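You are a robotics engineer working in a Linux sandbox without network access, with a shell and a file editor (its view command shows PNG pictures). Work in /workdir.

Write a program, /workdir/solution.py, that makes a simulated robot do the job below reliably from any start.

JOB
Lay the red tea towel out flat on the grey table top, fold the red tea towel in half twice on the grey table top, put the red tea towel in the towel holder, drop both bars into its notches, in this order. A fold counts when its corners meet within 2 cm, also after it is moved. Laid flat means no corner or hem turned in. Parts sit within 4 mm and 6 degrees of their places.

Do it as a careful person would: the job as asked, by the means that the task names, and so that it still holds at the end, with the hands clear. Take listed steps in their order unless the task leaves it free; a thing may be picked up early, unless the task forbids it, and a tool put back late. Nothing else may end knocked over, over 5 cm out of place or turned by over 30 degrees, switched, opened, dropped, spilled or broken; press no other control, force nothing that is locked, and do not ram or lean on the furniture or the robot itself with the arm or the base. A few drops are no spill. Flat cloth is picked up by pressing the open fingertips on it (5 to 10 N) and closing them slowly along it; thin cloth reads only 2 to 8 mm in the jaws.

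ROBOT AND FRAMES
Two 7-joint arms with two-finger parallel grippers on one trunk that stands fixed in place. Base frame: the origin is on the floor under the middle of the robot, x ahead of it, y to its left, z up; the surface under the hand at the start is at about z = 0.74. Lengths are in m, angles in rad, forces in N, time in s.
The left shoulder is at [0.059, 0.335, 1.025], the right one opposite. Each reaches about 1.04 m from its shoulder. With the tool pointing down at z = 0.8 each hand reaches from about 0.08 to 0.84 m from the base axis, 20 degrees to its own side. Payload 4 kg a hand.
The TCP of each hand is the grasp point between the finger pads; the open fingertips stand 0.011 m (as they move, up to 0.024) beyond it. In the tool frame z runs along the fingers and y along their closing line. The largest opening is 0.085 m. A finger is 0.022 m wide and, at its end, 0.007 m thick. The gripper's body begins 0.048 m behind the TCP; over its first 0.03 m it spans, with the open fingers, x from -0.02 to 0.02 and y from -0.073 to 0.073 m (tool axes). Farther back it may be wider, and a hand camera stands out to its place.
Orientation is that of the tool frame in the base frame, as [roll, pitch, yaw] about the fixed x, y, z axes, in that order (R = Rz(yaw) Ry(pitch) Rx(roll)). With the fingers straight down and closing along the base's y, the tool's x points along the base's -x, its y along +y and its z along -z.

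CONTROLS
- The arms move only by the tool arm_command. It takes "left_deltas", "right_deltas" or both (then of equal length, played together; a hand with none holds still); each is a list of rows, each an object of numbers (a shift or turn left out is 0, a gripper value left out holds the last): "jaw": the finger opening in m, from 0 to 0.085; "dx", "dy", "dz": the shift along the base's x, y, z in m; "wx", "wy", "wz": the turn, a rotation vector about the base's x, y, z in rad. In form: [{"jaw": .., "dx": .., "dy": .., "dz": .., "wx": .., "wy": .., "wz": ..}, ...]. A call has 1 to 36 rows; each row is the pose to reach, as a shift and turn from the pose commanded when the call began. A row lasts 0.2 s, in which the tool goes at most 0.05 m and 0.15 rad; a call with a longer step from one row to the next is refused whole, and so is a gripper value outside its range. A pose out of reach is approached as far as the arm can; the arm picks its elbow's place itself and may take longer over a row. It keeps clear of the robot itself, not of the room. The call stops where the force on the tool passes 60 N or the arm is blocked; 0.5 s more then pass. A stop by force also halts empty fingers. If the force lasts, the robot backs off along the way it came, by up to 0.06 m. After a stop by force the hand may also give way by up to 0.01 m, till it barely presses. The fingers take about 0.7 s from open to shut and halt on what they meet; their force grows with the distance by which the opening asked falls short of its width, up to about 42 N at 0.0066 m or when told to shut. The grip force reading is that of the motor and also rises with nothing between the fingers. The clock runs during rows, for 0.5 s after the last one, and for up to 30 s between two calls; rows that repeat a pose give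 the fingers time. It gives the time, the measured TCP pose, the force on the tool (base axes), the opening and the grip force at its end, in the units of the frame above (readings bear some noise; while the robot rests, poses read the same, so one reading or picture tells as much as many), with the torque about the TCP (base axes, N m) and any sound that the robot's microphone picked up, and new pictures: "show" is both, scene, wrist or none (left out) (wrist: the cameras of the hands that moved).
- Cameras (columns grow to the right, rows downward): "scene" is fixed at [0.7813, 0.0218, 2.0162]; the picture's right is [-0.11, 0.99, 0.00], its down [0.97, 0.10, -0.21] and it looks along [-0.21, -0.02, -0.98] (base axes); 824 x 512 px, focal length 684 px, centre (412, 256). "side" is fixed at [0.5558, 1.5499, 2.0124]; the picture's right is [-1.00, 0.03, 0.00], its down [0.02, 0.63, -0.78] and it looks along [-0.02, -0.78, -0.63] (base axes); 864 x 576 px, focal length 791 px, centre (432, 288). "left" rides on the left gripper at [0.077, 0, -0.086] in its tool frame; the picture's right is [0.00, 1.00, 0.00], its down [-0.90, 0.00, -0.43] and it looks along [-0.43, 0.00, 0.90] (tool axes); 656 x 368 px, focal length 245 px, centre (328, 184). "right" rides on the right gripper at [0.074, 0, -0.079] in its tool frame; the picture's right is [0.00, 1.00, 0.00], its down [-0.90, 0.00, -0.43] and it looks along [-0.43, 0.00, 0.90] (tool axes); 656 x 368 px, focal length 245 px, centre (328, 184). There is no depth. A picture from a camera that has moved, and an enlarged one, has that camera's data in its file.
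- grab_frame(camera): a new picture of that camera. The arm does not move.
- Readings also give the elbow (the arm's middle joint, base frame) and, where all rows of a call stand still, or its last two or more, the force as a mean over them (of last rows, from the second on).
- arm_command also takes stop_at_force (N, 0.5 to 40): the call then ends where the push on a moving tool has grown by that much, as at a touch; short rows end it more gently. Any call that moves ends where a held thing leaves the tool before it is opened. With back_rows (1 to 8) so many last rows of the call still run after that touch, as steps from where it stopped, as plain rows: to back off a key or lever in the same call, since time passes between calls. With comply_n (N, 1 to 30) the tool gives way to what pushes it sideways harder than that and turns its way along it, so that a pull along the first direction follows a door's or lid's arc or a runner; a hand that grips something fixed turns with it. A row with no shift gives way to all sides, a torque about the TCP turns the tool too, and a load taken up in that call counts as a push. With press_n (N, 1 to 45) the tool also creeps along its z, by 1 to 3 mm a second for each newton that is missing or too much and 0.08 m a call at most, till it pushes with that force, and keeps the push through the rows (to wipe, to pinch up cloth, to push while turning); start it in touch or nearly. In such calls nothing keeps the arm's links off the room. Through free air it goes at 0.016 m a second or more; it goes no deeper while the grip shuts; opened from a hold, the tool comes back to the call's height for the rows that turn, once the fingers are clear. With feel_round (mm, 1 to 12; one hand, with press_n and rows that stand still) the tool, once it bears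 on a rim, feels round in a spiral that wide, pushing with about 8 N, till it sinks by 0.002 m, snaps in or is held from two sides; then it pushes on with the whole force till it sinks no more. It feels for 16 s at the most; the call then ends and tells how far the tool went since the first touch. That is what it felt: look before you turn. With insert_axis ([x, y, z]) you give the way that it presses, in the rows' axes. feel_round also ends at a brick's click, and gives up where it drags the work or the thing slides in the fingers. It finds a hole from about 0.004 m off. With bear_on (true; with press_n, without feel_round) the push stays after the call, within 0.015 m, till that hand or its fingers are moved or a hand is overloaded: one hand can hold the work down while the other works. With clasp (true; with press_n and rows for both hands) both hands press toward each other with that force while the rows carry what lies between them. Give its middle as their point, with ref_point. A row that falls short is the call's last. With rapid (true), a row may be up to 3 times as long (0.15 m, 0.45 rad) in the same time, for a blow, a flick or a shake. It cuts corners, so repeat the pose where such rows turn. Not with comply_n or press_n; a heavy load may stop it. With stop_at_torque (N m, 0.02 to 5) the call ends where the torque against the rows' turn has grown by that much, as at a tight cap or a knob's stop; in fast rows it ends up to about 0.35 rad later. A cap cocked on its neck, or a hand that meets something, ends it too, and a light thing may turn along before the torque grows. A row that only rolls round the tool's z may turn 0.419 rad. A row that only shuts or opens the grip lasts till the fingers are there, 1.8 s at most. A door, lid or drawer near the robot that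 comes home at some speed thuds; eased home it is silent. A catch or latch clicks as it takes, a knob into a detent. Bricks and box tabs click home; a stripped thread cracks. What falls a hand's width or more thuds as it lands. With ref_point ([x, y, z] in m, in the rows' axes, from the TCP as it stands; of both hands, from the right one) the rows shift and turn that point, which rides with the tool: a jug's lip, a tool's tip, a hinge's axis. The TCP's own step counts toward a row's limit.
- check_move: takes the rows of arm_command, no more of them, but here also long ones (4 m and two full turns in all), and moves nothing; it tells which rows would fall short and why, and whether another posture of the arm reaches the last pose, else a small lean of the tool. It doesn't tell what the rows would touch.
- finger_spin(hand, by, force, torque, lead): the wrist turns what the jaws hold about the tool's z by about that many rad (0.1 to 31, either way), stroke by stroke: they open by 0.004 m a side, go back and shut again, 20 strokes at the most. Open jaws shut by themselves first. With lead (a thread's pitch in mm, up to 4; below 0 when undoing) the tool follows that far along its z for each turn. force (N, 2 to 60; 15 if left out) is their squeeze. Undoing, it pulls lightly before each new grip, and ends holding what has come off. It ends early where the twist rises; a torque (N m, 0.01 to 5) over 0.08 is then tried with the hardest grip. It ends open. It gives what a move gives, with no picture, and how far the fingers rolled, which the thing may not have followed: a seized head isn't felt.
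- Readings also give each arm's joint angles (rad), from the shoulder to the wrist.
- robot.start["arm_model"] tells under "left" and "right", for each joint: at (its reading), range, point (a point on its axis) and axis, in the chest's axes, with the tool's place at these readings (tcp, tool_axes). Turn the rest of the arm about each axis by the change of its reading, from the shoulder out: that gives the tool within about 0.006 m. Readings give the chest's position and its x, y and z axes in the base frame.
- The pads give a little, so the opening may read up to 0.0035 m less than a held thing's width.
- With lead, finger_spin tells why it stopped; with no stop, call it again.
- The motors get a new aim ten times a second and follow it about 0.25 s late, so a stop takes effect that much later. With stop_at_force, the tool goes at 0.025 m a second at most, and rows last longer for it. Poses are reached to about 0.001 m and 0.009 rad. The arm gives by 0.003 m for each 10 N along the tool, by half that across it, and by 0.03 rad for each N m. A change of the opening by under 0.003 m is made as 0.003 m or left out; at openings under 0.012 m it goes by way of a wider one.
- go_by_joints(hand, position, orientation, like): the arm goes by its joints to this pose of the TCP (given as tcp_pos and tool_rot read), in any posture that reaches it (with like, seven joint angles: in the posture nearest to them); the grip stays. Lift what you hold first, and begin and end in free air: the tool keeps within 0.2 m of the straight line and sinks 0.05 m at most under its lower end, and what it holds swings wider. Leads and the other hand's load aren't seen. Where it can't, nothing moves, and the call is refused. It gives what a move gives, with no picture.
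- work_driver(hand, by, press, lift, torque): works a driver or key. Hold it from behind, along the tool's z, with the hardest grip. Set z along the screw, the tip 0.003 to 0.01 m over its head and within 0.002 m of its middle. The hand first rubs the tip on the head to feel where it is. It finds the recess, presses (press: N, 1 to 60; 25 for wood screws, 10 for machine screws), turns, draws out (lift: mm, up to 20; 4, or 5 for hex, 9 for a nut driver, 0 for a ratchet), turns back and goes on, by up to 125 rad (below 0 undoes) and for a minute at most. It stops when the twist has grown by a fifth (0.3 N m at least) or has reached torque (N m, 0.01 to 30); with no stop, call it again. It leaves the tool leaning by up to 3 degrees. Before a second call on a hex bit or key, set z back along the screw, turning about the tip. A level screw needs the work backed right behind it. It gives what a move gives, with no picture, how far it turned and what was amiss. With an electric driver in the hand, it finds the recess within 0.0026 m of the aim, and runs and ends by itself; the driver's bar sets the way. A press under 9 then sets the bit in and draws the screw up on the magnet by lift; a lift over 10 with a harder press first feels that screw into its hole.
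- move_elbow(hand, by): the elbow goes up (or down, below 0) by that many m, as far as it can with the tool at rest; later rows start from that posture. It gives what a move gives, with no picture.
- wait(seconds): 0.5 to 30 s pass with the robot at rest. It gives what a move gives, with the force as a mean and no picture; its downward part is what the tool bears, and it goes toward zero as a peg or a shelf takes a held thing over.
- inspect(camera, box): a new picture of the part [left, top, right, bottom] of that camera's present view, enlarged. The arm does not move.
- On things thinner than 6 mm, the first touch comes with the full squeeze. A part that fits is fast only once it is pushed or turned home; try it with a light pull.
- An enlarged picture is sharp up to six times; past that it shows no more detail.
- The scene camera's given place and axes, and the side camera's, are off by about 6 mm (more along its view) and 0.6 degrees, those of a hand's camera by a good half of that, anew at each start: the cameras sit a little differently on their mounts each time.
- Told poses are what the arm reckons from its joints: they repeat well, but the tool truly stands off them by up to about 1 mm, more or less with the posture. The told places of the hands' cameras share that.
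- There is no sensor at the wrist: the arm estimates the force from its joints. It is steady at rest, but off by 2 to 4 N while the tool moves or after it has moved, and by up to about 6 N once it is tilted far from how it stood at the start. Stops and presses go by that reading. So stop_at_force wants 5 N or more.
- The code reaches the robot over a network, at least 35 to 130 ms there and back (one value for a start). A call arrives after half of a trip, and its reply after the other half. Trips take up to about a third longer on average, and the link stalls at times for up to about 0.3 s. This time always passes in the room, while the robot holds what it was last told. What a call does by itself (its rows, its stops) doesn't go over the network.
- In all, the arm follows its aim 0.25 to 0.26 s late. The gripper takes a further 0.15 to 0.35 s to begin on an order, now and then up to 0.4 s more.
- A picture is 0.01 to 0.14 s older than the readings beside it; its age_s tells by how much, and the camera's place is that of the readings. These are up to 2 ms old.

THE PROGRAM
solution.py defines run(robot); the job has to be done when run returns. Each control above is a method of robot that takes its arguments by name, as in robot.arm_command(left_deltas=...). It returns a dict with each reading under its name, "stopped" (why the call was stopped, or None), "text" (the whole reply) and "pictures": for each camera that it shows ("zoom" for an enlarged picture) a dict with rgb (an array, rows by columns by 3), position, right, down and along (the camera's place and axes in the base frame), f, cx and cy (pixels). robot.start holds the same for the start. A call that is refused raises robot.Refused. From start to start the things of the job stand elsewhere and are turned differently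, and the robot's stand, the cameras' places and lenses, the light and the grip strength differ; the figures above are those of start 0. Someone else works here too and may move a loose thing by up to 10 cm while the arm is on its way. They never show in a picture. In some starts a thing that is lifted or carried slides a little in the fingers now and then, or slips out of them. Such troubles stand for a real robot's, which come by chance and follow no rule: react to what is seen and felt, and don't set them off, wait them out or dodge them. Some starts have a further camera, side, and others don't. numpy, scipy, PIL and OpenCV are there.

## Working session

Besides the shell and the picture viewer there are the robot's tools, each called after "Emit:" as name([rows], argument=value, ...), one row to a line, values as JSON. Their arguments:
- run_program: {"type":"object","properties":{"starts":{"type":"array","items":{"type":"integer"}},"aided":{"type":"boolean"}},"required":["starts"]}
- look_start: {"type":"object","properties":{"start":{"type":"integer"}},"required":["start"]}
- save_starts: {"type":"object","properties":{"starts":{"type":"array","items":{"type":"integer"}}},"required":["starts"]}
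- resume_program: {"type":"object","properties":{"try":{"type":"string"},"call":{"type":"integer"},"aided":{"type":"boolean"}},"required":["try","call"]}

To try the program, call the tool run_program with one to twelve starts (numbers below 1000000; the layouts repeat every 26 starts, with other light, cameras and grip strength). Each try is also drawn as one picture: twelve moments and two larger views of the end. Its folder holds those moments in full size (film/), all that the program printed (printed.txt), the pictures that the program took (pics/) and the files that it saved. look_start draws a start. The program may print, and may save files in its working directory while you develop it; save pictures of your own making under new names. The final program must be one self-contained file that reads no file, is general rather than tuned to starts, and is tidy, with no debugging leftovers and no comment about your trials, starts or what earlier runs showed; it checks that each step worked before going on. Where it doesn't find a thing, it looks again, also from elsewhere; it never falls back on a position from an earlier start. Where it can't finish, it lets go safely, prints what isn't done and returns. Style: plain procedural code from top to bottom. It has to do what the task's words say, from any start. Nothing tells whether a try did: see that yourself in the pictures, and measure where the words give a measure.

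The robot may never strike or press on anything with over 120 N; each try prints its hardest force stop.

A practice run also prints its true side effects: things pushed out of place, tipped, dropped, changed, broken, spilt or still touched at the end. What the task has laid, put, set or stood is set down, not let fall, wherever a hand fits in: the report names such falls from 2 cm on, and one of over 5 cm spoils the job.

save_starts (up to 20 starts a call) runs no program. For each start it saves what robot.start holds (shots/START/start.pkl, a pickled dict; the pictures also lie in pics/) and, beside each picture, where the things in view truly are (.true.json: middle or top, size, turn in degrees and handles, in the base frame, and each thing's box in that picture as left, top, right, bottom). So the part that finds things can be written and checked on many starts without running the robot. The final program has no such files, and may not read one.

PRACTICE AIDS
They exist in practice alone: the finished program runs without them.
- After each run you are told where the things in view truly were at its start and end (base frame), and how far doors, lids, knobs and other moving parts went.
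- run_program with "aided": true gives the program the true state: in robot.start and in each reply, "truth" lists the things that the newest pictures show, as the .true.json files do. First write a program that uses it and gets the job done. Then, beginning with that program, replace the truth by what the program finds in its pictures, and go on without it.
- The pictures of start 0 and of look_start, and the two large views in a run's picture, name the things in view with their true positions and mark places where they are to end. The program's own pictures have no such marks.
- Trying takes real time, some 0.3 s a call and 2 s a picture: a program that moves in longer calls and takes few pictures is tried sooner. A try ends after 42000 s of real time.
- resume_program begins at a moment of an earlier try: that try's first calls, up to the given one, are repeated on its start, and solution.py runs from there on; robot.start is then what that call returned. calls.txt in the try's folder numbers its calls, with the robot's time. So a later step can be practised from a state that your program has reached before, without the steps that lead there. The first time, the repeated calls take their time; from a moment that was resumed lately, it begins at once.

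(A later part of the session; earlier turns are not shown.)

```bash
cd /workdir; cat fold.py
```

```text
# ---------------------------------------------------------------- folding

def pinch_ridge(spots, closing, gap, base=0.0):
    """Presses both fingertips of each hand on the cloth and shuts them evenly, so that a ridge rises at its spot."""
    goals = {}
    for hand, xy in spots.items():
        yaw = pick_yaw(hand, at(xy, 0.0), closing, near=side_yaw(hand))
        lean = level_lean(hand, xy, yaw)
        if lean is None:
            raise Retry("the towel is out of reach")
        low = 0.008 - finger_short(gap) + 0.011 * math.sin(norm(lean))
        goals[hand] = [{"tip": at(xy, base + height), "yaw": yaw, "lean": lean, "jaw": gap} for height in (0.06, 0.02, low)]
    move(goals, speed=0.18)
    play({h: [{**S[h], "jaw": gap * k} for k in [1.0] * 6 + list(np.linspace(1, 0, 8)[1:]) + [0.0]] for h in spots}, press_n=8)
    st("shut")


def strip_y():
    """Where along y the doubled towel is laid: as near the robot's middle as the table, the holder and the bars allow."""
    return np.clip(-0.1, S["table"]["right"] + LONG / 2 + 0.03, S["table"]["left"] - LONG / 2 - 0.04)


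def first_fold(box):
    """Lifts the flat towel by its long middle line, so that it hangs doubled, and draws it in over the table's edge."""
    middle, way, table = box["middle"], box["way"], S["table"]
    for inset, gap in ((0.016, 0.034), (0.022, 0.04), (0.016, 0.03)):
        pinch_ridge({h: middle + SIDE[h] * way * (box["length"] / 2 - inset) for h in HANDS}, across(way), gap)
        if lifts(HANDS):
            break
    else:
        raise Retry("the towel's middle cannot be pinched")
    span, y = norm(S["left"]["tip"] - S["right"]["tip"]), strip_y()
    move({h: {**goal, "yaw": side_yaw(h)} for h, goal in pair(middle[0], 0.21, span - 0.006, y).items()}, speed=0.15); st("hang")
    check_hold(*HANDS)
    draw_in(span - 0.003, SHORT / 2, table["front"] + SHORT / 2 - 0.01, 0.01, y)
    let_go(jaw=0.014)


def corner_near(view, guess, u, v):
    """The corner of the outline near guess whose two edges face along u and v."""
    if view is not None:
        inside = guess - 0.045 * u - 0.025 * v
        inside = inside + u * (edge_from(view, inside, u, 0.008) - 0.022)
        corner = inside + 0.022 * u + v * edge_from(view, inside, v, 0.01)
        if norm(corner - guess) < 0.03:
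            return corner
    raise Retry("the towel is not where it was")


def corners_of(box):
    """The outline's corners: those behind along the box's way, then those ahead, each with the one on its left first."""
    sides = [(end * box["way"], side * across(box["way"])) for end in (-1, 1) for side in (1, -1)]
    return np.array([corner_near(box["view"], box["middle"] + (u * box["length"] + v * box["breadth"]) / 2, u, v) for u, v in sides])


def take_end(corner, way):
    """Pinches the right end of the first fold with the right hand; gives how far from the fold's edge it holds."""
    out, yaw = -across(way), heading(way) + math.pi
    for depth in (0.024, 0.03, 0.036):
        pic = look({"right": {**over("right", corner + END_INSET * way, yaw, 0.24, 0.2), "jaw": 0.06}, "left": park("left", corner[1] + LONG / 2)})["right"]
        view = cloth_view([pic], corner - 0.13, corner + 0.13, 0.006)
        log("corner", corner, corner_near(view, corner, -way, out)); show("fold", view, pics=[pic])
        corner = corner_near(view, corner, -way, out)
        pinch({"right": (corner + END_INSET * way, -out, depth, yaw)})
        if lifts(["right"]):
            return depth
    raise Retry("the doubled towel is not firmly held")


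def take_flap(way, hem_length):
    """Swings the held end over like a door, so that its loose corners hang free, and takes those by their faces with the left hand."""
    out, start = -across(way), S["right"]["tip"][:2]
    legs = [{"tip": at(start + ahead * way - back * out, height), "yaw": heading(way) + math.pi - angle, "lean": lean * way} for ahead, back, height, angle, lean in SWING]
    sag = 0.285 + 0.455 * (reach_lean("right", legs[-1]["tip"], legs[-1]["lean"]) @ way)
    corner = legs[-1]["tip"] + np.r_[hem_length * math.sin(sag) * way - 0.008 * out, -hem_length * math.cos(sag)]
    hem, inward, fingers = (np.r_[-math.sin(a) * way, math.cos(a)] for a in (sag - 0.12, sag - 0.12 + math.pi / 2, 0.5 + math.pi / 2))
    grip = {"yaw": heading(way) + 0.35, "lean": (0.5 - math.pi / 2) * way, "jaw": 0.085}
    move({"right": legs[:3]}, speed=0.15)
    move({"right": legs[3:], "left": [{}, {**grip, "tip": corner + 0.022 * hem - 0.1 * fingers}]}, speed=0.15, hold=1); krel("flap", corner); snaps("flap")
    for depth in (0.03, 0.042):
        check_hold("right")
        tip = corner + 0.022 * hem + depth * inward
        move({"left": [{"tip": tip - 0.075 * fingers, "jaw": 0.085}, {"tip": tip}]}, speed=0.12, hold=1); krel("in", corner)
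        move({"left": [{"jaw": 0.03}, {"jaw": 0.0}, {}]}); krel("K", corner); st("K"); snaps("K")
        if width("left") > FIRM:
            return depth
    raise Retry("the hanging corners are not firmly held")


def held_depth(pic, planned):
    """How far the hem lies behind the left hand's fingertips, as the right hand's camera sees it."""
    x, z = np.meshgrid(np.arange(0.014, 0.032, 0.001), np.arange(0.0, 0.06, 0.0005))
    axes, rgb = tool_pose("left")[1], np.asarray(pic["rgb"], np.float32)
    tinted = {**pic, "rgb": np.dstack(tints(rgb, np.ones(rgb.shape[:2], bool)))}
    tint, shown = sample(tinted, tip_of("left") + x[..., None] * axes[:, 0] - z[..., None] * axes[:, 2])
    red, yellow, light = np.moveaxis(tint, -1, 0)
    bare = ndimage.binary_opening((red < np.where(light < -0.9, 0.4, 0.1)) | (yellow > 0.6 * red + 0.06), np.ones((4, 1))) & shown
    depths = z[bare.argmax(0), 0][bare.any(0) & (bare.argmax(0) > 12)]
    log("depths", depths, (tc()[2:] - tip_of("left")) @ axes if "truth" in S else "")
    return float(np.median(depths)) + 0.002 if len(depths) > 6 else planned


def second_fold(strip):
    """Carries the right end of the doubled towel over in both hands and lays it on the left end; gives the middle of the stack."""
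    way, out = strip["way"], -across(strip["way"])
    near_right, far_right, near_left, far_left = corners_of(strip)
    pinched = take_end(far_right, way)
    breadth = (far_right - near_right) @ out
    depth = take_flap(way, breadth - pinched + 0.005)

    def goals(short, heights, tilt, lean=0.0):
        right = at(far_left - (pinched - 0.002) * out - (END_INSET + short) * way, heights[0])
        left = at(right[:2] - (breadth - pinched - 0.021) * out + ((near_left - far_left) @ way + END_INSET - depth) * way, heights[1])
        return {"right": {"tip": right, "yaw": heading(way), "lean": lean * way},
                "left": {"tip": left, "yaw": heading(way) + math.pi / 2, "lean": 0.17 * out - tilt * way}}

    level = goals(0.13, (0.18, 0.18), 0.55)
    level["right"]["lean"] = reach_lean("right", level["right"]["tip"], 0.3 * way, way)
    pics = look(level); st("level")
    check_hold(*HANDS)
    view = cloth_view([pics["left"]], near_left - [0.06, 0.08], np.minimum(near_left + [0.13, 0.06], [2.0, S["table"]["left"]]), 0.008)
    shift = corner_near(view, near_left, way, -out) - near_left
    show("level", view, marks=[near_left, near_left + shift], pics=list(pics.values())); keep("levelr", pics["right"]["rgb"])
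    near_left, far_left, depth = near_left + shift, far_left + shift, held_depth(pics["right"], depth)
    log("shift", shift, near_left, "depth", depth)
    move(together(*(goals(short - P["over"], heights, tilt) for short, heights, tilt in LANDING)), speed=0.1); st("landed")
    check_hold(*HANDS)
    left, right, ahead, aside = S["left"]["tip"], S["right"]["tip"], np.r_[way, 0.0], np.r_[out, 0.0]
    move({"left": [{"jaw": 0.022, "tip": left + 0.006 * UP}, {}, {}, {}, {"tip": left + 0.04 * ahead + 0.012 * UP}, {"tip": at(left + 0.06 * ahead, 0.1)}, park("left", near_left[1] - 0.1)],
          "right": [{"jaw": 0.012, "tip": right + 0.004 * aside + 0.001 * UP}, {}, {}, {}, {"tip": at(right + 0.004 * aside, 0.05)}, {"tip": at(right - 0.03 * ahead, 0.12)}]})
    st("free")
    return (near_left + far_left) / 2 - way * strip["length"] / 4


def see_stack(hand, middle, way, base=0.0):
    """Looks at the twice folded towel from above; gives the rectangle that fits it."""
    for _ in range(4):
        pic = look({hand: {**over(hand, middle, math.pi + wrap(heading(way) - math.pi / 2, math.pi), 0.32, 0.2), "jaw": 0.085}})[hand]
        view = cloth_view([pic], middle - 0.3, middle + 0.3, base + 0.008)
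        if view is None:
            break
        show("stack", view, pics=[pic]); log("gaps", gaps())
        if view["free"].all() and norm(view["middle"] - middle) < 0.04:
            return outline_box(view, way)
        middle = view["middle"]
    raise Retry("the folded towel is not seen whole")


def check_shape(box, length, breadth, slack, what):
    """Makes sure that the outline is a rectangle of about that size, as it is only when the layers lie on each other."""
    sides(box, length, breadth, what)
    if max(abs(box["length"] - length), abs(box["breadth"] - breadth), box["short"] - 0.003, box["spill"] - 0.002) > slack:
        raise Retry("the corners of the %s do not meet" % what)


def trail(hold, course, end, down):
    """Points (xy, course) on which to lead the towel, like a trailer, until it lies straight along down behind end."""
    axle, path = hold - 0.17 * along(course), []
    while not path or (end - hold) @ along(down) > 0.0025 and len(path) < 250:
        wish = down - math.atan((axle - end) @ across(along(down)) / 0.18)
        hold = hold + 0.005 * along(course + np.clip(3 * wrap(wish - course), -0.6, 0.6))
        course += wrap(heading(hold - axle) - course)
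        axle = hold - 0.17 * along(course)
        path.append((hold, course))
    return path[::-6][::-1]


def into_holder(box):
    """Takes the folded towel by the middle of its second fold and leads it over the holder's side wall, its open end trailing."""
    way, holder = box["way"], S["holder"]
    down = holder[2] - math.pi / 2
    edge = box["middle"] + way * edge_from(box["view"], box["middle"], way, 0.015)
    if not pinch({"right": (edge, -way, 0.027, heading(way) + 1.5 * math.pi)}):
        raise Retry("the folded towel is not firmly held")
    jw("right", "carry")
    end = holder[:2] + along(down) * (box["length"] / 2 - 0.02)
    goals = []
    for i, (xy, course) in enumerate(trail(S["right"]["tip"][:2], heading(way), end, down)):
        height = min(0.03 * (i + 1.5), np.interp(norm(end - xy), [0.0, 0.03, 0.12, 0.2], [0.024, 0.035, 0.065, 0.07]))
        goals.append({"tip": at(xy, height), "yaw": course + 1.5 * math.pi, "lean": (0.0, 0.0)})
    for part in (goals[:2], goals[2:]):
        if part:
            move({"right": part}, speed=0.12); st("carry"); log("gaps", gaps())
        check_hold("right")
    let_go(["right"], jaw=0.03)


def check_in_holder(length, breadth):
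    """Makes sure that the towel lies inside the holder's walls, folded as it was."""
    holder = S["holder"]
    box = see_stack("right", holder[:2], along(holder[2] - math.pi / 2), 0.008); st("in")
    own = (box["view"]["outline"] - holder[:2]) @ np.array([along(holder[2]), across(along(holder[2]))]).T
    if np.any(np.abs(own) > HOLDER / 2 - 0.008):
        raise Retry("the towel does not lie inside the holder")
    check_shape(box, length, breadth, P["slack3"], "towel in the holder")


def fetch_back():
    """Lifts the towel out of the holder or off its wall, if it lies there, and puts it on the free part of the table."""
    for _ in range(4):
        holder, _ = see_holder()
        pic = look({"right": over("right", holder[:2] + [0.0, 0.1], math.pi, 0.44, 0.22)})["right"]
        view = cloth_view([pic], holder[:2] - 0.3, holder[:2] + [0.3, 0.55], 0.015)
        show("fetch", view)
        if view is None:
            return
        cells = np.argwhere(view["mask"][::4, ::4]) * 4
        points, depth = cells * view["cell"] + view["low"], ndimage.distance_transform_edt(view["mask"])[tuple(cells.T)] * view["cell"]
        beyond = np.max(np.abs((points - holder[:2]) @ np.array([along(holder[2]), across(along(holder[2]))]).T) - HOLDER / 2, axis=1)
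        if beyond.min() > 0.0:
            return
        best = np.argmax(np.minimum(depth, 0.03) + np.minimum(np.abs(beyond), 0.06))
        move({"left": park("left", S["table"]["middle"])})
        pinch_ridge({"right": points[best]}, [0.0, 1.0], 0.05, 0.016 if beyond[best] < 0 else 0.006)
        if holds("right"):
            move({"right": {"tip": at(points[best], 0.55)}}, speed=0.15)
        put_down()
```

```bash
cd /workdir; cat cloth.py
```

```text
# ---------------------------------------------------------------- handling cloth

def finger_short(jaw):
    """How far the open fingertips stay behind the place of the shut ones."""
    return 0.013 * (jaw / 0.085) ** 2.3


def level_lean(hand, xy, yaw, most=0.5):
    """A lean about the closing line that reaches xy, so that both fingertips meet the table together."""
    return reach_lean(hand, at(xy, 0.0), way=along(yaw), most=most)


def side_yaw(hand):
    """The yaw at which the hand's camera stands toward the other hand."""
    return math.pi - SIDE[hand] * math.pi / 2


def zone_view(pics, height=0.002):
    table = S["table"]
    return cloth_view(pics, np.array([table["near"] - 0.03, table["middle"] - 0.42]), np.array([table["far"], table["left"] + 0.03]), height)


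def survey_pictures(x=None):
    """Looks at the free part of the table with both hands' cameras."""
    table = S["table"]
    x = table["front"] + 0.13 if x is None else x
    return list(look({h: {**over(h, np.array([x, table["middle"] + SIDE[h] * 0.16]), side_yaw(h), 0.47), "jaw": 0.085} for h in HANDS}).values())


def survey():
    pics = survey_pictures()
    view = zone_view(pics)
    show("survey", view, find_tips(view) if view else (), pics=pics); st("survey")
    if view is None:
        raise Retry("the towel is not seen")
    return {**view, "pics": pics}


def close_look(aims):
    """Looks closely at a tip with each hand, (tip, yaw) for each, and gives the tips as seen from there."""
    pics = look({h: {**over(h, t["point"] + 0.02 * t["inward"], yaw, 0.225, 0.24), "jaw": 0.07} for h, (t, yaw) in aims.items()})
    found = {}
    for hand, (tip, _) in aims.items():
        view = cloth_view([pics[hand]], tip["point"] - 0.14, tip["point"] + 0.14)
        tips = find_tips(view) if view else []
        show("close" + hand[0], view, tips, pics=[pics[hand]])
        tips = [t for t in tips if norm(t["point"] - tip["point"]) < 0.035 and t["inward"] @ tip["inward"] > 0.5]
        if tips:
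            found[hand] = min(tips, key=lambda t: norm(t["point"] - tip["point"]))
        elif view is not None and np.min(np.linalg.norm(view["outline"][view["free"]] - tip["point"], axis=1), initial=1.0) < 0.012:
            found[hand] = tip
        else:
            raise Retry("the towel is not where it was")
    return found


def find_mount(pics, xy):
    """The shift and turn of a hand's camera at which its pictures of the spread towel round xy agree best."""
    x, y = np.meshgrid(*(np.arange(c - 0.18, c + 0.18, 0.003) for c in xy), indexing="ij")
    grid = np.stack([x, y, np.full_like(x, TOP + 0.002)], -1)
    doubt, fix = np.array([0.004, 0.004, 0.012, 0.006, 0.006, 0.006]), np.zeros(6)

    def misfit(fix, blur, shown=None):
        rgb, seen = map(np.array, zip(*(sample(remounted(pic, fix * doubt), grid) for pic in pics)))
        shown = ndimage.binary_erosion(seen, np.ones((1, 4 * blur + 1, 4 * blur + 1))) if shown is None else shown
        red = ndimage.gaussian_filter(np.log((rgb[..., 0] + 6) / (rgb[..., 1] + 6)), (0, blur, blur))
        return (red - (red * shown).sum(0) / np.maximum(shown.sum(0), 1))[shown], shown

    for blur in (4, 4, 4, 3, 3, 2, 2, 1, 1, 1, 1):
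        error, shown = misfit(fix, blur)
        slopes = np.array([(misfit(fix + 0.1 * step, blur, shown)[0] - error) / 0.1 for step in np.eye(6)])
        weighted = slopes / (error.var() + error ** 2) / (60 * blur ** 2)
        fix = fix - np.linalg.solve(weighted @ slopes.T + np.eye(6), weighted @ error + fix)
    log("mount", (fix * doubt).round(4).tolist(), float(error.std()))
    return fix * doubt if np.abs(fix).max() < 4 else np.zeros(6)


def calibrate(view):
    """Finds how the hands' cameras sit on their mounts, from pictures of the spread towel at several yaws and heights."""
    spots = {h: view["middle"] + [0.0, SIDE[h] * 0.16] for h in HANDS}
    shots = [look({h: over(h, spots[h], side_yaw(h) + SIDE[h] * by, height, 0.2) for h in HANDS})
             for by, height in ((0.0, 0.26), (math.pi / 2, 0.3), (math.pi, 0.26), (math.pi, 0.44), (math.pi / 2, 0.44))]
    pickle.dump((shots, view["pics"], spots), open("calib.pkl", "wb"))
    S["mount"] = {h: find_mount([shot[h] for shot in shots] + [pic], spots[h]) for h, pic in zip(HANDS, view["pics"])}
    S["calibrated"] = True


def edge_from(view, origin, way, band=0.03):
    """How far the outline lies from origin along way."""
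    line = view["outline"] - origin
    far = line @ way
    far = far[(np.abs(line @ across(way)) < band) & (far > 0)]
    return float(np.median(far)) if len(far) else 0.0


def outline_box(view, way):
    """The rectangle that fits the outline, its length about along way, and how far the outline falls short of it or spills over it."""
    angle = math.radians(cv2.minAreaRect(view["outline"].astype(np.float32))[2])
    way, middle = along(heading(way) + wrap(angle - heading(way), math.pi / 2)), view["middle"]
    for _ in range(3):
        ahead, behind = (edge_from(view, middle, s * way, 0.06) for s in (1, -1))
        length, middle = ahead + behind, middle + way * (ahead - behind) / 2
        cuts = [middle + s * way * 0.33 * length for s in (1, -1)]
        sides = np.array([[edge_from(view, cut, s * across(way), 0.12 * length) for s in (1, -1)] for cut in cuts])
        cuts = [cut + across(way) * (left - right) / 2 for cut, (left, right) in zip(cuts, sides)]
        middle, way, breadth = np.mean(cuts, 0), unit(cuts[0] - cuts[1]), sides.sum() / 2
    own = (view["outline"] - middle) @ np.array([way, across(way)]).T
    out = np.max(np.abs(own) - [length / 2, breadth / 2], axis=1)
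    blunt = [np.min(np.linalg.norm(own - [u * length / 2, v * breadth / 2], axis=1)) for u in (-1, 1) for v in (-1, 1)]
    box = {"view": view, "middle": middle, "way": way, "length": length, "breadth": breadth, "short": max(-out.min(), 0.7 * max(blunt)), "spill": out.max(),
           "blunt": max(blunt)}
    log("box", middle, round(math.degrees(heading(way)), 1), *(round(float(box[k]), 4) for k in ("length", "breadth", "short", "spill")), np.array(blunt), np.ptp(own, axis=0), "free", float(view["free"].mean()))
    return box


def measure(view, height):
    """Looks at both ends of the spread towel from close above; gives the rectangle that fits it."""
    box = outline_box(view, [0.0, 1.0])
    by = heading(box["way"]) - math.pi / 2
    pics = look({h: over(h, box["middle"] + SIDE[h] * box["way"] * 0.2, side_yaw(h) + by, 0.27, 0.2) for h in HANDS})
    pics = view["pics"] + list(pics.values())
    view = zone_view(pics, height)
    if view is None:
        raise Retry("the towel is not where it was")
    show("measure", view, pics=pics); log("gaps", gaps())
    return outline_box(view, box["way"])


def shut(jobs):
    """Presses the open fingers down and shuts them while the inner one stays. A job is (inward, gap)."""
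    parts = [1.0] * 5 + list(np.linspace(1, 0, 8)[1:]) + [0.0]
    play({h: [{**S[h], "jaw": gap * k, "tip": S[h]["tip"] + np.r_[inward * gap * (1 - k) / 2, 0.0]} for k in parts] for h, (inward, gap) in jobs.items()}, press_n=7)
    st("shut")
    return all(width(hand) > FIRM for hand in jobs)


def pinch(jobs, aside=0.0):
    """Takes the cloth's edge, the outer finger starting just off it. A job is (edge, inward, depth, yaw)."""
    goals, grips = {}, {}
    for hand, (edge, inward, depth, yaw) in jobs.items():
        gap = depth + 0.012
        closing = across(along(yaw)) * np.sign(across(along(yaw)) @ inward)
        xy = edge + inward * depth - closing * gap / 2
        lean = reach_lean(hand, at(xy, 0.0), (0.0, aside), along(yaw), 0.75)
        lean = reach_lean(hand, at(xy, 0.0)) if lean is None else lean
        if lean is None:
            raise Retry("the towel is out of reach")
        low = 0.007 - finger_short(gap) + 0.011 * math.sin(norm(lean))
        goals[hand] = [{"tip": at(xy, 0.06), "yaw": yaw, "lean": lean, "jaw": gap}, {"tip": at(xy, 0.018)}, {"tip": at(xy, low)}]
        grips[hand] = (closing, gap)
    move(goals, speed=0.18)
    return shut(grips)


def lifts(hands):
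    """Lifts what the hands have pinched a little; if one has no firm hold, they set it down again and let go."""
    spots = {h: S[h]["tip"] for h in hands}
    if all(width(hand) > FIRM for hand in hands):
        try:
            move({h: {"tip": at(spots[h], 0.075)} for h in hands}, speed=0.13, hold=1)
        except Retry as why:
            log("   lift:", str(why)[:70], [width(h) for h in hands])
        if all(holds(hand) for hand in hands):
            return True
        move({h: {"tip": at(spots[h], 0.012)} for h in hands}, speed=0.13)
    log("weak")
    let_go(hands)
    return False


def check_hold(*hands):
    for hand in hands:
        if not holds(hand):
            raise Retry("the %s hand is empty" % hand)


def let_go(hands=HANDS, jaw=0.04):
    """Opens the hands where they are and lifts them clear."""
    move({h: [{"jaw": jaw}, {}, {}, {}, {"tip": at(S[h]["tip"], max(0.1, S[h]["tip"][2] - TOP))}] for h in hands})


def put_down():
    """Draws whatever cloth still hangs from the hands well onto the table, and lets go."""
    hands = [h for h in HANDS if holds(h) and S[h]["tip"][2] > TOP + 0.05]
    if len(hands) == 1:
        hand, table = hands[0], S["table"]
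        move({OTHER[hand]: [{"jaw": 0.04}, {"tip": S[OTHER[hand]]["tip"] + [0.0, -SIDE[hand] * 0.1, 0.08]}, park(OTHER[hand], table["middle"])]})
        move({hand: [{"tip": at([table["front"] + x, table["middle"]], z), "lean": (0.0, 0.0)} for x, z in ((0.1, 0.55), (0.2, 0.2), (0.3, 0.04))]})
    elif hands:
        shift = at([S["table"]["front"] + 0.25, S["table"]["middle"]], 0.04) - (S["left"]["tip"] + S["right"]["tip"]) / 2
        move({h: [{"tip": S[h]["tip"] + shift * [0.5, 1.0, 0.0]}, {"tip": S[h]["tip"] + shift}] for h in HANDS})
    let_go()


def recover():
    """Puts down what is held; arms that have got into an awkward posture first go back to the one they began in."""
    for _ in range(2):
        try:
            put_down()
            if all(abs(joints_of(hand)[2]) < 1.3 for hand in HANDS):
                return
        except Retry as why:
            log("   recover:", str(why)[:70])
        go_home()


def pull_taut(most):
    """Draws the hands apart along y until the cloth pulls; gives the span."""
    span = abs(S["left"]["tip"][1] - S["right"]["tip"][1])
    if most > span:
        move({h: {"tip": S[h]["tip"] + [0.0, SIDE[h] * (most - span) / 2, 0.0]} for h in HANDS}, speed=0.025, stop_at_force=5)
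    check_hold(*HANDS)
    return norm(tip_of("left") - tip_of("right"))


def pair(x, height, span, y=None, **more):
    """Goals for two hands that hold a line along y."""
    y = S["table"]["middle"] if y is None else y
    return {h: {"tip": at([x, y + SIDE[h] * span / 2], height), **more} for h in HANDS}


def together(*pairs):
    return {h: [p[h] for p in pairs] for h in HANDS}


def tip_yaw(hand, tip):
    """The yaw that pinches a tip so that the cloth will face the other hand at yaw pi, and how far reach turns it aside."""
    middle = heading(at(tip["point"], 0.0) - SHOULDER[hand]) + math.pi
    for by in sorted(np.arange(-3.1, 3.11, 0.1), key=abs):
        yaw = middle + wrap(heading(tip["inward"]) - SIDE[hand] * math.pi / 2 + by - middle)
        if abs(yaw - middle) < math.pi - 0.25 and level_lean(hand, tip["point"], yaw) is not None:
            return yaw, abs(by)
    return middle, math.pi


def take_tip(hand, tip):
    """Pinches a tip of the towel along its middle line."""
    for depth in (0.04, 0.046, 0.052):
        tip = close_look({hand: (tip, tip_yaw(hand, tip)[0])})[hand]
        pinch({hand: (tip["point"], tip["inward"], depth, tip_yaw(hand, tip)[0])})
        if lifts([hand]):
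            return
    raise Retry("a tip of the towel cannot be pinched")


def park(hand, y):
    """The goal where a hand waits while the other one works round y."""
    y = SIDE[hand] * max(SIDE[hand] * y + 0.33, 0.1)
    return {"tip": at([S["table"]["front"] + 0.02, y], 0.25), "lean": (0.0, 0.0), "yaw": math.pi}


def draw_in(span, length, end, low=0.01, y=None):
    """Lets the held cloth hang beyond the table's near edge and draws it in over that edge, until the hands are at x = end."""
    near = S["table"]["near"]
    legs = [pair(x, z, span, y) for x, z in ((near - 0.04, length + 0.04), (near - 0.04, max(0.08, length - 0.13)), (near + 0.04, 0.065),
                                               (min(near + 0.13, end - 0.03), max(low, 0.028)), (end - 0.01, max(low, 0.016)), (end, low))]
    for leg in legs:
        for hand in HANDS:
            leg[hand]["lean"] = (0.0, 0.0)
    move(together(*legs[:2]), speed=0.2); st("over")
    check_hold(*HANDS)
    move(together(*legs[2:]), speed=0.17)
    check_hold(*HANDS); st("laid")


def take_lowest(holder):
    """Hangs the towel from one hand, draws it in over the table's edge and takes its free end with the other hand."""
    near, middle = S["table"]["near"], S["table"]["middle"]
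    taker, side = OTHER[holder], SIDE[holder]
    y = np.clip(0.0, middle - 0.15, middle + 0.15)
    move({holder: [{"tip": at(S[holder]["tip"], 0.2), "lean": (0.0, 0.0)}, {"tip": at([near + 0.12, y], 0.6), "yaw": side_yaw(holder)}],
          taker: park(taker, y)})
    check_hold(holder); st("hang")
    move({holder: [{"tip": at([max(near - 0.07, 0.19), y], height)} for height in (0.6, 0.4)]}, speed=0.2); st("over")
    spot = np.array([near + 0.12, y + side * 0.03])
    reply = move({holder: [{"tip": at([near + 0.1, y + side * 0.03], 0.3)}, {"tip": at([near + 0.43, y + side * 0.15], 0.3)}, {}],
                  taker: [{}, {"yaw": side_yaw(holder), "jaw": 0.06}, over(taker, spot, side_yaw(holder), 0.307)]}, speed=0.2, show="wrist")
    check_hold(holder); st("strip")
    view = zone_view([reply["pictures"][taker]])
    tips = find_tips(view) if view else []
    show("strip", view, tips, pics=[reply["pictures"][taker]])
    if not tips:
        raise Retry("no free end")
    take_tip(taker, max(tips, key=lambda t: norm(t["point"] - S[holder]["tip"][:2]) + 0.04 * t["clean"]))


def stretch(height, slack, most):
    """Raises both hands with the cloth between them and pulls it taut; gives the span."""
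    hang = pair(S["table"]["near"] + 0.08, height, slack, lean=(0.0, 0.0), yaw=math.pi)
    move(hang)
    return pull_taut(most) - 0.007


def lay_diagonal():
    """Lays the towel down doubled along the line between the hands. Gives the hand at which the upper layer's long hem ends."""
    table = S["table"]
    span = stretch(0.33, 0.4, 0.6)
    log("diagonal span", span); st("taut")
    end = max(table["near"] + 0.33, 0.62)
    draw_in(span, 0.29, end, 0.045, table["middle"] + 0.015)
    if span < 0.5:
        return None
    pics = [grab(hand) for hand in HANDS]
    view = zone_view(pics)
    spots = [np.array([end - x, table["middle"] + 0.015 + y]) for x in (0.06, 0.1) for y in (-0.1, -0.05, 0.0, 0.05, 0.1)]
    twist = sum(weave_match(view, spot, [0.0, 1.0]) for spot in spots) if view else 0j
    show("twist", view, marks=spots, pics=pics); log("twist", twist)
    return "left" if twist.imag < 0 else "right"


def hand_over(hand):
    """Sets one hand's end of the towel down and lifts that hand."""
    move({hand: {"tip": at(S[hand]["tip"][:2] - [0.0, SIDE[hand] * 0.025], 0.014)}}, speed=0.1)
    let_go([hand])


def take_peak(hand):
    """Takes the corner of the upper layer that lies on this hand's side; False if no flat corner is there."""
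    held = S[OTHER[hand]]["tip"][:2]
    spot = held + [-0.26, SIDE[hand] * 0.39]
    yaw = side_yaw(OTHER[hand])
    pic = look({hand: {**over(hand, spot, yaw, 0.357), "jaw": 0.07}})[hand]
    view = zone_view([pic])
    tips = find_tips(view) if view else []
    show("peak", view, tips, pics=[pic])
    tips = [t for t in tips if norm(t["point"] - spot) < 0.1 and t["angle"] < 2.0 and t["weave"] > 0.3]
    if tips:
        take_tip(hand, max(tips, key=lambda t: norm(t["point"] - held)))
    return bool(tips)


def open_out(view, tips):
    """Finds a diagonal by letting the towel hang, goes on from there to a long hem, and lays the towel down from that."""
    def merit(choice):
        hand, tip = choice
        return (0.5 * tip["clean"] + tip["plain"] - tip["bulk"] + 4 * norm(tip["point"] - view["middle"]) + 1.5 * tip["point"][0]
                - 0.7 * tip_yaw(hand, tip)[1] - norm(tip["point"] - SHOULDER[hand][:2]))

    holder, tip = max(((h, t) for h in HANDS for t in tips), key=merit)
    move({OTHER[holder]: park(OTHER[holder], tip["point"][1])})
    take_tip(holder, tip)
    for _ in range(3):
        take_lowest(holder)
        keeper = lay_diagonal()
        holder = keeper or OTHER[holder]
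        hand_over(OTHER[holder])
        if keeper and take_peak(OTHER[holder]):
            span = stretch(0.39, 0.38, LONG)
            log("hem span", span); st("taut")
            draw_in(span, SHORT, S["table"]["front"] + SHORT - 0.015, 0.014)
            break
    let_go()


def long_hems(view, tips):
    """The pairs of corners, the left one first, that a straight long hem joins."""
    pairs = []
    for a, b in zip(tips, tips[1:] + tips[:1]):
        a, b = sorted((a, b), key=lambda t: -t["point"][1])
        way = unit(a["point"] - b["point"])
        hem = np.linspace(a["point"], b["point"], 12)
        straight = all(np.min(np.linalg.norm(view["outline"] - p, axis=1)) < 0.045 for p in hem)
        square = all(1.2 < t["angle"] < 2.05 and t["weave"] > 0.3 for t in (a, b))
        if straight and square and way[1] > 0.75 and LONG - 0.06 < norm(a["point"] - b["point"]) < LONG + 0.025:
            pairs.append((a, b))
    return pairs


def lay_from_hem(ends, deeper):
    """Takes a long hem by its corners, lets the towel hang from it, and draws it in over the table's edge."""
    way = unit(ends[0]["point"] - ends[1]["point"])
    inward = across(way) * np.sign(across(way) @ ends[0]["inward"])
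    yaws = {h: side_yaw(h) + heading(way) - math.pi / 2 for h in HANDS}
    tips = close_look({h: (t, yaws[h]) for h, t in zip(HANDS, ends)})
    pinch({h: (t["point"] - SIDE[h] * 0.014 * way, inward, 0.033 + deeper, yaws[h]) for h, t in tips.items()})
    if not lifts(HANDS):
        return False
    span = norm(S["left"]["tip"] - S["right"]["tip"])
    hang = pair(S["table"]["near"] + 0.08, SHORT + 0.04, span - 0.004)
    for hand in HANDS:
        hang[hand].update(yaw=side_yaw(hand), lean=(0.0, 0.0))
    move(hang)
    check_hold(*HANDS)
    draw_in(span - 0.002, SHORT, S["table"]["front"] + SHORT - 0.02, 0.008)
    if inward[0] > 0:
        move({h: [{"jaw": 0.04, "tip": S[h]["tip"] + [0.018, 0.0, 0.0]}, {}, {}, {}, {"tip": S[h]["tip"] + [0.055, 0.0, 0.0]}] for h in HANDS}, speed=0.08)
    let_go()
    return True


def is_flat(box):
    return box["length"] > LONG - 0.016 and box["breadth"] > SHORT + 0.003 and max(box["short"], box["spill"], box["blunt"]) < 0.0105


def lay_flat():
    """Works on the towel until it lies flat with its long hems along y; gives the rectangle that fits it."""
    lays = misses = 0
    for _ in range(P["tries"]):
        try:
            view = survey()
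            spread = view["area"] / (LONG * SHORT)
            log("spread", spread)
            if spread > 0.8 and not S["calibrated"]:
                calibrate(view)
                continue
            if spread > 0.92 and lays >= 2 and is_flat(box := measure(view, 0.002)):
                return box
            tips = find_tips(view)
            hems = long_hems(view, tips)
            log("hems", [(a["point"].round(3).tolist(), b["point"].round(3).tolist()) for a, b in hems])
            if hems and misses < 3 and lays < (5 if spread > 0.8 else 1):
                laid = lay_from_hem(min(hems, key=lambda e: e[0]["point"][0] + e[1]["point"][0]), 0.004 * misses)
                lays, misses = (lays + 1, 0) if laid else (lays, misses + 1)
            else:
                lays = misses = 0
                open_out(view, tips)
        except Retry as why:
            log("again:", why)
            lays = 0
            recover()
    raise Trouble("the towel does not lie flat")
```

```bash
cd /workdir; cat find.py bars.py
```

```text
# ---------------------------------------------------------------- finding the table, the holder and the bars

def ramp(values, zero, one):
    return np.clip((values - zero) / (one - zero), 0.0, 1.0)


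def looks_like(rgb, shown):
    """How much each place looks like the table, the holder's pale wood and a bar's dark wood, from 0 to 1."""
    red, yellow, light = tints(rgb, shown)
    return {"table": ramp(np.hypot(red, yellow), 0.13, 0.07) * ramp(np.abs(light), 0.7, 0.45),
            "holder": ramp(yellow, 0.08, 0.42) * ramp(red, 0.8, 0.6),
            "bar": ramp(red, 0.1, 0.3) * ramp(red, 0.95, 0.75) * ramp(light, -0.05, -0.3) * ramp(yellow - 0.5 * red, 0.25, 0.15)}


def table_edge(pics, low, high, axis, sign):
    """Where between low and high the grey top begins (sign 1) or ends (sign -1) along x (axis 0) or y (axis 1); None if not seen."""
    cell, steps, seen = 0.002, 0.0, 0.0
    for pic in pics:
        rgb, shown = from_above(pic, low, high, 0.0, cell)
        if shown.sum() > 500:
            rgb = cv2.blur(rgb, (7, 1) if axis == 0 else (1, 7))
            grey, plain = looks_like(rgb, shown)["table"] > 0.3, tints(rgb, shown)[0] < 0.4
            tone, grey, plain, shown = (np.moveaxis(a, axis, 0)[::-sign] for a in (np.log(rgb + 6.0), grey, plain, shown))
            shown = ndimage.binary_erosion(shown[:-4] & shown[4:], np.ones((1, 9)))
            change = np.minimum(np.linalg.norm(tone[4:] - tone[:-4], axis=2), 0.15)
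            steps, seen = steps + (change * (shown & grey[:-4] & plain[4:])).sum(1), seen + shown.sum(1)
    rows = np.arange(low[axis], high[axis], cell)[::-sign][2:-2]
    step = steps / np.maximum(seen, 100) * np.ones(len(rows))
    sharp = np.flatnonzero(step > max(0.05, 0.7 * step.max()))
    return float(np.mean(rows[sharp[sharp < sharp[0] + 5]])) if len(sharp) else None


def best_match(pic, kind, low, high, height, shape, ring, angles):
    """Candidates (score, x, y, angle), the best first, for a filled rectangle of that kind with a clear ring round it."""
    cell = 0.004
    rgb, shown = from_above(pic, low, high, height, cell)
    likeness = looks_like(cv2.GaussianBlur(rgb, (0, 0), 0.5), shown)[kind].astype(np.float32)
    field = np.where(shown, likeness - 0.5, 0.0).astype(np.float32)
    reach = np.arange(-(k := int(norm(shape) / 2 / cell) + 8), k + 1) * cell
    x, y = np.meshgrid(reach, reach, indexing="ij")
    scores = []
    for angle in angles:
        out = np.maximum(np.abs(x * math.cos(angle) + y * math.sin(angle)) - shape[0] / 2, np.abs(y * math.cos(angle) - x * math.sin(angle)) - shape[1] / 2)
        inside, outside = (out < 0) & (out > -0.012), (out > 0.004) & (out < 0.004 + ring)
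        scores.append(cv2.filter2D(field, -1, (inside / inside.sum() - outside / outside.sum()).astype(np.float32), borderType=cv2.BORDER_CONSTANT))
    score, turned = np.max(scores, 0), np.argmax(scores, 0)
    peaks = np.argwhere((score == ndimage.maximum_filter(score, 7)) & (score > 0.3))
    return sorted(((score[i, j], low[0] + i * cell, low[1] + j * cell, angles[turned[i, j]]) for i, j in peaks), reverse=True)


def placed(pose, points):
    """Points given in a thing's own axes, in the base frame."""
    return pose[:2] + np.outer(points[:, 0], along(pose[2])) + np.outer(points[:, 1], across(along(pose[2])))


def fit_edges(pic, kind, pose, model):
    """Refines a pose (x, y, angle, height of the foot) by edge points (u, v, top, bottom, outward u, outward v); None if they don't fit."""
    pose, model, eye = np.array(pose, float), np.array(model, float), np.array(pic["position"])
    rgb, shown = from_above(pic, pose[:2] - 0.3, pose[:2] + 0.3, 0.0, 0.004)
    for reach in (0.021, 0.006, 0.003):
        steps = np.arange(-reach - 0.003, reach + 0.0031, 0.00025)
        points, normals = placed(pose, model), placed(np.r_[0.0, 0.0, pose[2]], model[:, 4:])
        z = TOP + np.where(np.sum((eye[:2] - points) * normals, 1) < 0, model[:, 2], model[:, 3])
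        xy = points[:, None] + steps[:, None] * normals[:, None]
        colours, free = sample(pic, np.dstack([xy, np.broadcast_to(z[:, None] + pose[3], xy.shape[:2])]))
        like = looks_like(np.vstack([colours.reshape(-1, 3), rgb[shown]]), np.r_[np.zeros(free.size, bool), np.ones(shown.sum(), bool)])
        like = like[kind][:free.size].reshape(free.shape)
        slope = np.abs(ndimage.gaussian_filter1d(colours[..., 0] - colours[..., 2], 3, axis=1, order=1, mode="nearest"))
        edge = (slope / (np.median(slope.max(1)) + 1e-6))[:, 12:-12] * ramp(like[:, :-24] - like[:, 24:], 0.1, 0.4)
        edge *= free[:, :-24] & free[:, 24:]
        good = edge.max(1) > 0.35
        if min(np.sum(good & (model[:, 4:] @ side > 0.5)) for side in ((1, 0), (-1, 0), (0, 1), (0, -1))) < 3:
            return None
        rays = ((points + steps[12:-12][edge.argmax(1)][:, None] * normals - eye[:2]) / (eye[2] - z - pose[3])[:, None])[good]

        def misfit(p):
            return np.sum((eye[:2] + rays * (eye[2] - z[good] - p[3])[:, None] - placed(p, model[good])) * normals[good], 1)

        fit = optimize.least_squares(misfit, pose, loss="soft_l1" if reach > 0.01 else "cauchy", f_scale=0.0006)
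        pose = fit.x
    S["fit"] = (kind, int(good.sum()), len(good), round(float(np.median(np.abs(fit.fun))), 5))
    return pose if np.median(np.abs(fit.fun)) < 0.0012 and good.mean() > 0.35 else None


def rough_holder(pic, low, high):
    """The holder's pose (x, y, angle of its short sides, 0), or None."""
    found = best_match(pic, "holder", low, high, RIM, HOLDER, 0.016, np.radians(np.arange(-45, 46, 3)))
    return np.r_[found[0][1:], 0.0] if found else None


def exact_holder(pic, pose):
    clear = [v for v in np.linspace(-0.156, 0.156, 53) if abs(abs(v) - NOTCH_AT - 0.003) > 0.032]
    model = [(s * HOLDER[0] / 2, v, RIM, 0.0, s, 0) for s in (-1, 1) for v in clear]
    model += [(u, s * HOLDER[1] / 2, RIM, 0.0, 0, s) for s in (-1, 1) for u in np.linspace(-0.11, 0.11, 25)]
    return fit_edges(pic, "holder", pose, model)


def rough_bars(pic, low, high):
    """The poses (x, y, angle, height of the foot) of the bars that the picture shows, the plainest first."""
    found, bars = [], []
    for foot in (0.0, 0.02, NOTCH_FLOOR - 0.004, 0.055):
        matches = best_match(pic, "bar", low, high, foot + CAP / 2, (BAR, SHAFT), 0.008, np.radians(np.arange(-88, 91, 2)))
        found += [(*match, foot) for match in matches]
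    for score, *pose in sorted(found, reverse=True):
        if score > 0.42 and all(abs((pose[:2] - b[:2]) @ across(along(b[2]))) > 0.025 or abs(wrap(pose[2] - b[2], math.pi)) > 0.4 for b in bars):
            bars.append(np.array(pose))
    return bars[:2]


def exact_bar(pic, pose):
    model = [(u, s * SHAFT / 2, (CAP + SHAFT) / 2, (CAP - SHAFT) / 2, 0, s) for s in (-1, 1) for u in np.linspace(-0.105, 0.105, 12)]
    model += [(s * BAR / 2, v, CAP - 0.001, 0.001, s, 0) for s in (-1, 1) for v in np.linspace(-0.007, 0.007, 10)]
    return fit_edges(pic, "bar", pose, model)
# ---------------------------------------------------------------- the bars

def box_corners(pose, size, height):
    """The corners of a level rectangle round a pose."""
    return [at(p, height) for p in placed(pose, np.array([[-1, -1], [-1, 1], [1, 1], [1, -1]]) * size / 2)]


def see_holder():
    """Measures the holder from above with the right hand's camera; gives its pose and the enlarged picture."""
    for tries in range(5):
        guess = S["holder"]
        jaw = 0.0 if holds("right") else 0.085
        pic = look({"right": {**over("right", guess[:2], math.pi, 0.44 + 0.02 * tries, 0.22), "jaw": jaw}})["right"]
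        pose = rough_holder(pic, guess[:2] - 0.35, guess[:2] + 0.35)
        if pose is not None and norm(pose[:2] - guess[:2]) < 0.025:
            pic = enlarged("right", pic, box_corners(pose, HOLDER + (0.13, 0.08), RIM))
            exact = exact_holder(pic, pose)
            keep("holder", pic["rgb"]); dump("holder", pic); log("holder", pose, exact is not None and exact.round(4).tolist(), S.get("fit"), truth_of("towel holder"))
            if exact is not None:
                S["holder"] = np.r_[exact[:3], 0.0]
                return S["holder"], pic
        elif pose is None:
            pose = rough_holder(grab("scene"), *EVERYWHERE)
        S["holder"] = guess if pose is None else pose
    raise Trouble("the holder is not found")


def notch_line(holder, side):
    """The pose of a bar that sits in the holder's left (side 1) or right (side -1) pair of notches."""
    return np.r_[holder[:2] + side * NOTCH_AT * across(along(holder[2])), holder[2], NOTCH_FLOOR - (CAP - SHAFT) / 2]


def lies_on(bar, line):
    return norm(bar[:2] - line[:2]) < 0.05 and abs((bar[:2] - line[:2]) @ across(along(line[2]))) < 0.015 and abs(wrap(bar[2] - line[2], math.pi)) < 0.1


def sits(bar, line):
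    """Whether a measured bar lies where a seated one does."""
    if bar is None:
        return False
    off = np.r_[(bar - line)[:2] @ turn([0, 0, line[2]])[:2, :2], wrap(bar[2] - line[2], math.pi), bar[3] - line[3]]
    log("seated?", off.round(4).tolist(), S.get("fit"))
    return bool(np.all(np.abs(off) < [0.003, 0.004, 0.025, 0.005]))


def loose_bars(holder, taken):
    """Yields rough poses of bars that are not in their notches, looking in one place after the other."""
    for offset in ((-0.2, 0.0), (0.0, 0.0), None, (-0.1, 0.25), (0.2, 0.0)):
        if offset is None:
            bars = rough_bars(grab("scene"), *EVERYWHERE)
        else:
            xy = holder[:2] + offset
            bars = rough_bars(look({"right": {**over("right", xy, math.pi, 0.4), "jaw": 0.05}})["right"], xy - 0.35, xy + 0.35)
        log("bars at", offset, [b.round(3).tolist() for b in bars])
        yield from (bar for bar in sorted(bars, key=lambda b: (b[3] < 0.03, b[0])) if not any(lies_on(bar, line) for line in taken))


def see_bar(guess):
    """Measures a bar from close above; None if it is not there."""
    for _ in range(3):
        yaw = math.pi + wrap(guess[2] + math.pi / 2, math.pi)
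        pic = look({"right": {**over("right", guess[:2], yaw, guess[3] + 0.24, 0.1), "jaw": 0.05}})["right"]
        bars = rough_bars(pic, guess[:2] - 0.28, guess[:2] + 0.28)
        bar = min(bars, key=lambda b: norm(b[:2] - guess[:2]) + 2 * abs((b[:2] - guess[:2]) @ across(along(guess[2]))), default=None)
        if bar is None:
            return None
        if norm(bar[:2] - guess[:2]) < 0.025:
            pic = enlarged("right", pic, box_corners(bar, np.array([BAR + 0.07, 0.12]), bar[3]))
            exact = exact_bar(pic, bar)
            keep("bar", pic["rgb"]); dump("bar", pic); log("bar", bar, exact is not None and exact.round(4).tolist(), S.get("fit"), truth_of("dark wooden bar"))
            if exact is not None:
                return np.r_[exact[:3], exact[3] if exact[3] > 0.006 else 0.0]
        guess = bar
    return None


def bar_grip(pose, yaw, offset, pitch, lift=0.0):
    """The hand's goal on a bar's shaft, so far from its middle and leaning along it by pitch."""
    tip = at(pose[:2] + offset * along(yaw), pose[3] + CAP / 2 + lift) + (0.008 - 0.008 * abs(pitch)) * tool_axes(yaw, pitch * along(yaw))[:, 2]
    return {"tip": tip, "yaw": yaw, "lean": pitch * along(yaw)}


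def plan_grip(bar, line, holder):
    """Yaws at the bar and at its notches, offset and pitch with which the arm reaches both and the fingers clear the prongs."""
    prongs = placed(holder, np.array([(u * HOLDER[0] / 2, v * NOTCH_AT + w) for u in (-1, 1) for v in (-1, 1) for w in (-0.02, 0.0, 0.02)]))
    plans = []
    for yaws in ((wrap(bar[2], math.pi) + i * math.pi, line[2] + j * math.pi) for i in range(3) for j in range(3)):
        for offset in np.linspace(-0.06, 0.06, 13):
            near = np.abs((prongs - bar[:2] - offset * along(yaws[0])) @ np.array([along(yaws[0]), across(along(yaws[0]))]).T)
            touches = np.any((near[:, 0] < 0.026) & (near[:, 1] < 0.054))
            for pitch in np.linspace(-0.5, 0.5, 11):
                plans.append((abs(offset) * 8 + abs(pitch) + touches + 0.05 * abs(yaws[0] - yaws[1]) + 0.1 * abs(yaws[1] - math.pi), *yaws, offset, pitch))
    for _, first, second, offset, pitch in sorted(plans):
        goals = [bar_grip(pose, yaw, offset, pitch, lift) for pose, yaw in ((bar, first), (line, second)) for lift in (0.0, 0.08)]
        spans = [posture("right", g["tip"], tool_axes(g["yaw"], g["lean"])) for g in goals]
        if all(0.277 < s < 0.71 and b < 1.88 for s, b in spans) and all(yaw_room("right", g["tip"], g["yaw"]) > 0.3 for g in goals):
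            return first, second, offset, pitch
    raise Retry("a bar is out of reach")


def lower(goal):
    """Lowers the right hand gently to its goal; gives by how much something keeps it higher."""
    move({"right": goal}, speed=0.02, stop_at_force=6)
    return tip_of("right")[2] - goal["tip"][2]


def check_bar_held():
    if not SHAFT - 0.005 < width("right") < SHAFT + 0.002:
        raise Retry("the bar is not in the hand")


def rise(height):
    move({"right": {"tip": at(S["right"]["tip"], max(height, S["right"]["tip"][2] - TOP))}})


def set_bar(bar, side):
    """Takes a bar and lowers it into a pair of notches, shifting it lengthwise if an end cap lands on the prongs."""
    line = notch_line(S["holder"], side)
    first, second, offset, pitch = plan_grip(bar, line, S["holder"])
    log("plan", first, second, offset, pitch)
    move({"right": [{**bar_grip(bar, first, offset, pitch, 0.09), "jaw": 0.026}, bar_grip(bar, first, offset, pitch, 0.025)]})
    if lower(bar_grip(bar, first, offset, pitch)) > 0.005:
        raise Retry("the fingers met something beside the bar")
    move({"right": [{"jaw": 0.0}, {}, {}, {}]})
    check_bar_held()
    carry = CARRY - line[3]
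    pic = move({"right": [bar_grip(bar, first, offset, pitch, max(0.01, CARRY - bar[3])), bar_grip(line, second, offset, pitch, carry)]},
               speed=0.12, show="wrist")["pictures"]["right"]
    check_bar_held()
    seen = rough_holder(pic, line[:2] - 0.35, line[:2] + 0.35)
    log("holder still?", None if seen is None else (seen - S["holder"]).round(3).tolist(), truth_of("dark wooden bar"))
    if seen is None or norm(seen[:2] - S["holder"][:2]) > 0.012 or abs(seen[2] - S["holder"][2]) > 0.06:
        line = notch_line(see_holder()[0], side)
        second += wrap(line[2] - second, math.pi)
    move({"right": [bar_grip(line, second, offset, pitch, carry), bar_grip(line, second, offset, pitch, 0.032)]}, speed=0.12)
    check_bar_held()
    heights = []
    for shift in (0.0, 0.003, -0.003, 0.006, -0.006, 0.01, -0.01, 0.0):
        goal = bar_grip(line, second, offset + shift, pitch)
        if heights:
            move({"right": [{"tip": S["right"]["tip"] + 0.005 * UP}, {"tip": goal["tip"] + (heights[-1] + 0.005) * UP}]})
        heights.append(lower(goal)); log("shift", shift, "high", heights[-1])
        if heights[-1] < max(0.007, heights[0] - 0.006):
            return


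def drop_bars():
    """Goes on until the pictures show a bar seated in each pair of notches."""
    for _ in range(8):
        try:
            holder, pic = see_holder()
            lines = {side: notch_line(holder, side) for side in (-1, 1)}
            bars = rough_bars(pic, holder[:2] - 0.25, holder[:2] + 0.25)
            seated = [side for side, line in lines.items() if sits(exact_bar(pic, line), line)]
            taken = [side for side, line in lines.items() if side in seated or any(lies_on(bar, line) for bar in bars)]
            if len(taken) == 2:
                seated += [side for side in taken if side not in seated and sits(see_bar(lines[side]), lines[side])]
            log("seated", seated, "taken", taken)
            if len(seated) == 2:
                return
            side = next(s for s in lines if s not in (seated if len(taken) == 2 else taken))
            guesses = [lines[side]] if side in taken else loose_bars(holder, [lines[s] for s in taken])
            bar = next((b for b in map(see_bar, guesses) if b is not None), None)
            if bar is None:
                raise Retry("no loose bar is seen")
            set_bar(bar, side)
        except Retry as why:
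            log("again:", str(why)[:70])
            if holds("right"):
                lower({"tip": at(S["right"]["tip"], 0.003)})
        move({"right": [{"jaw": 0.026}, {}, {}, {}]})
        rise(0.14)
    raise Trouble("the bars are not both in their notches")
```

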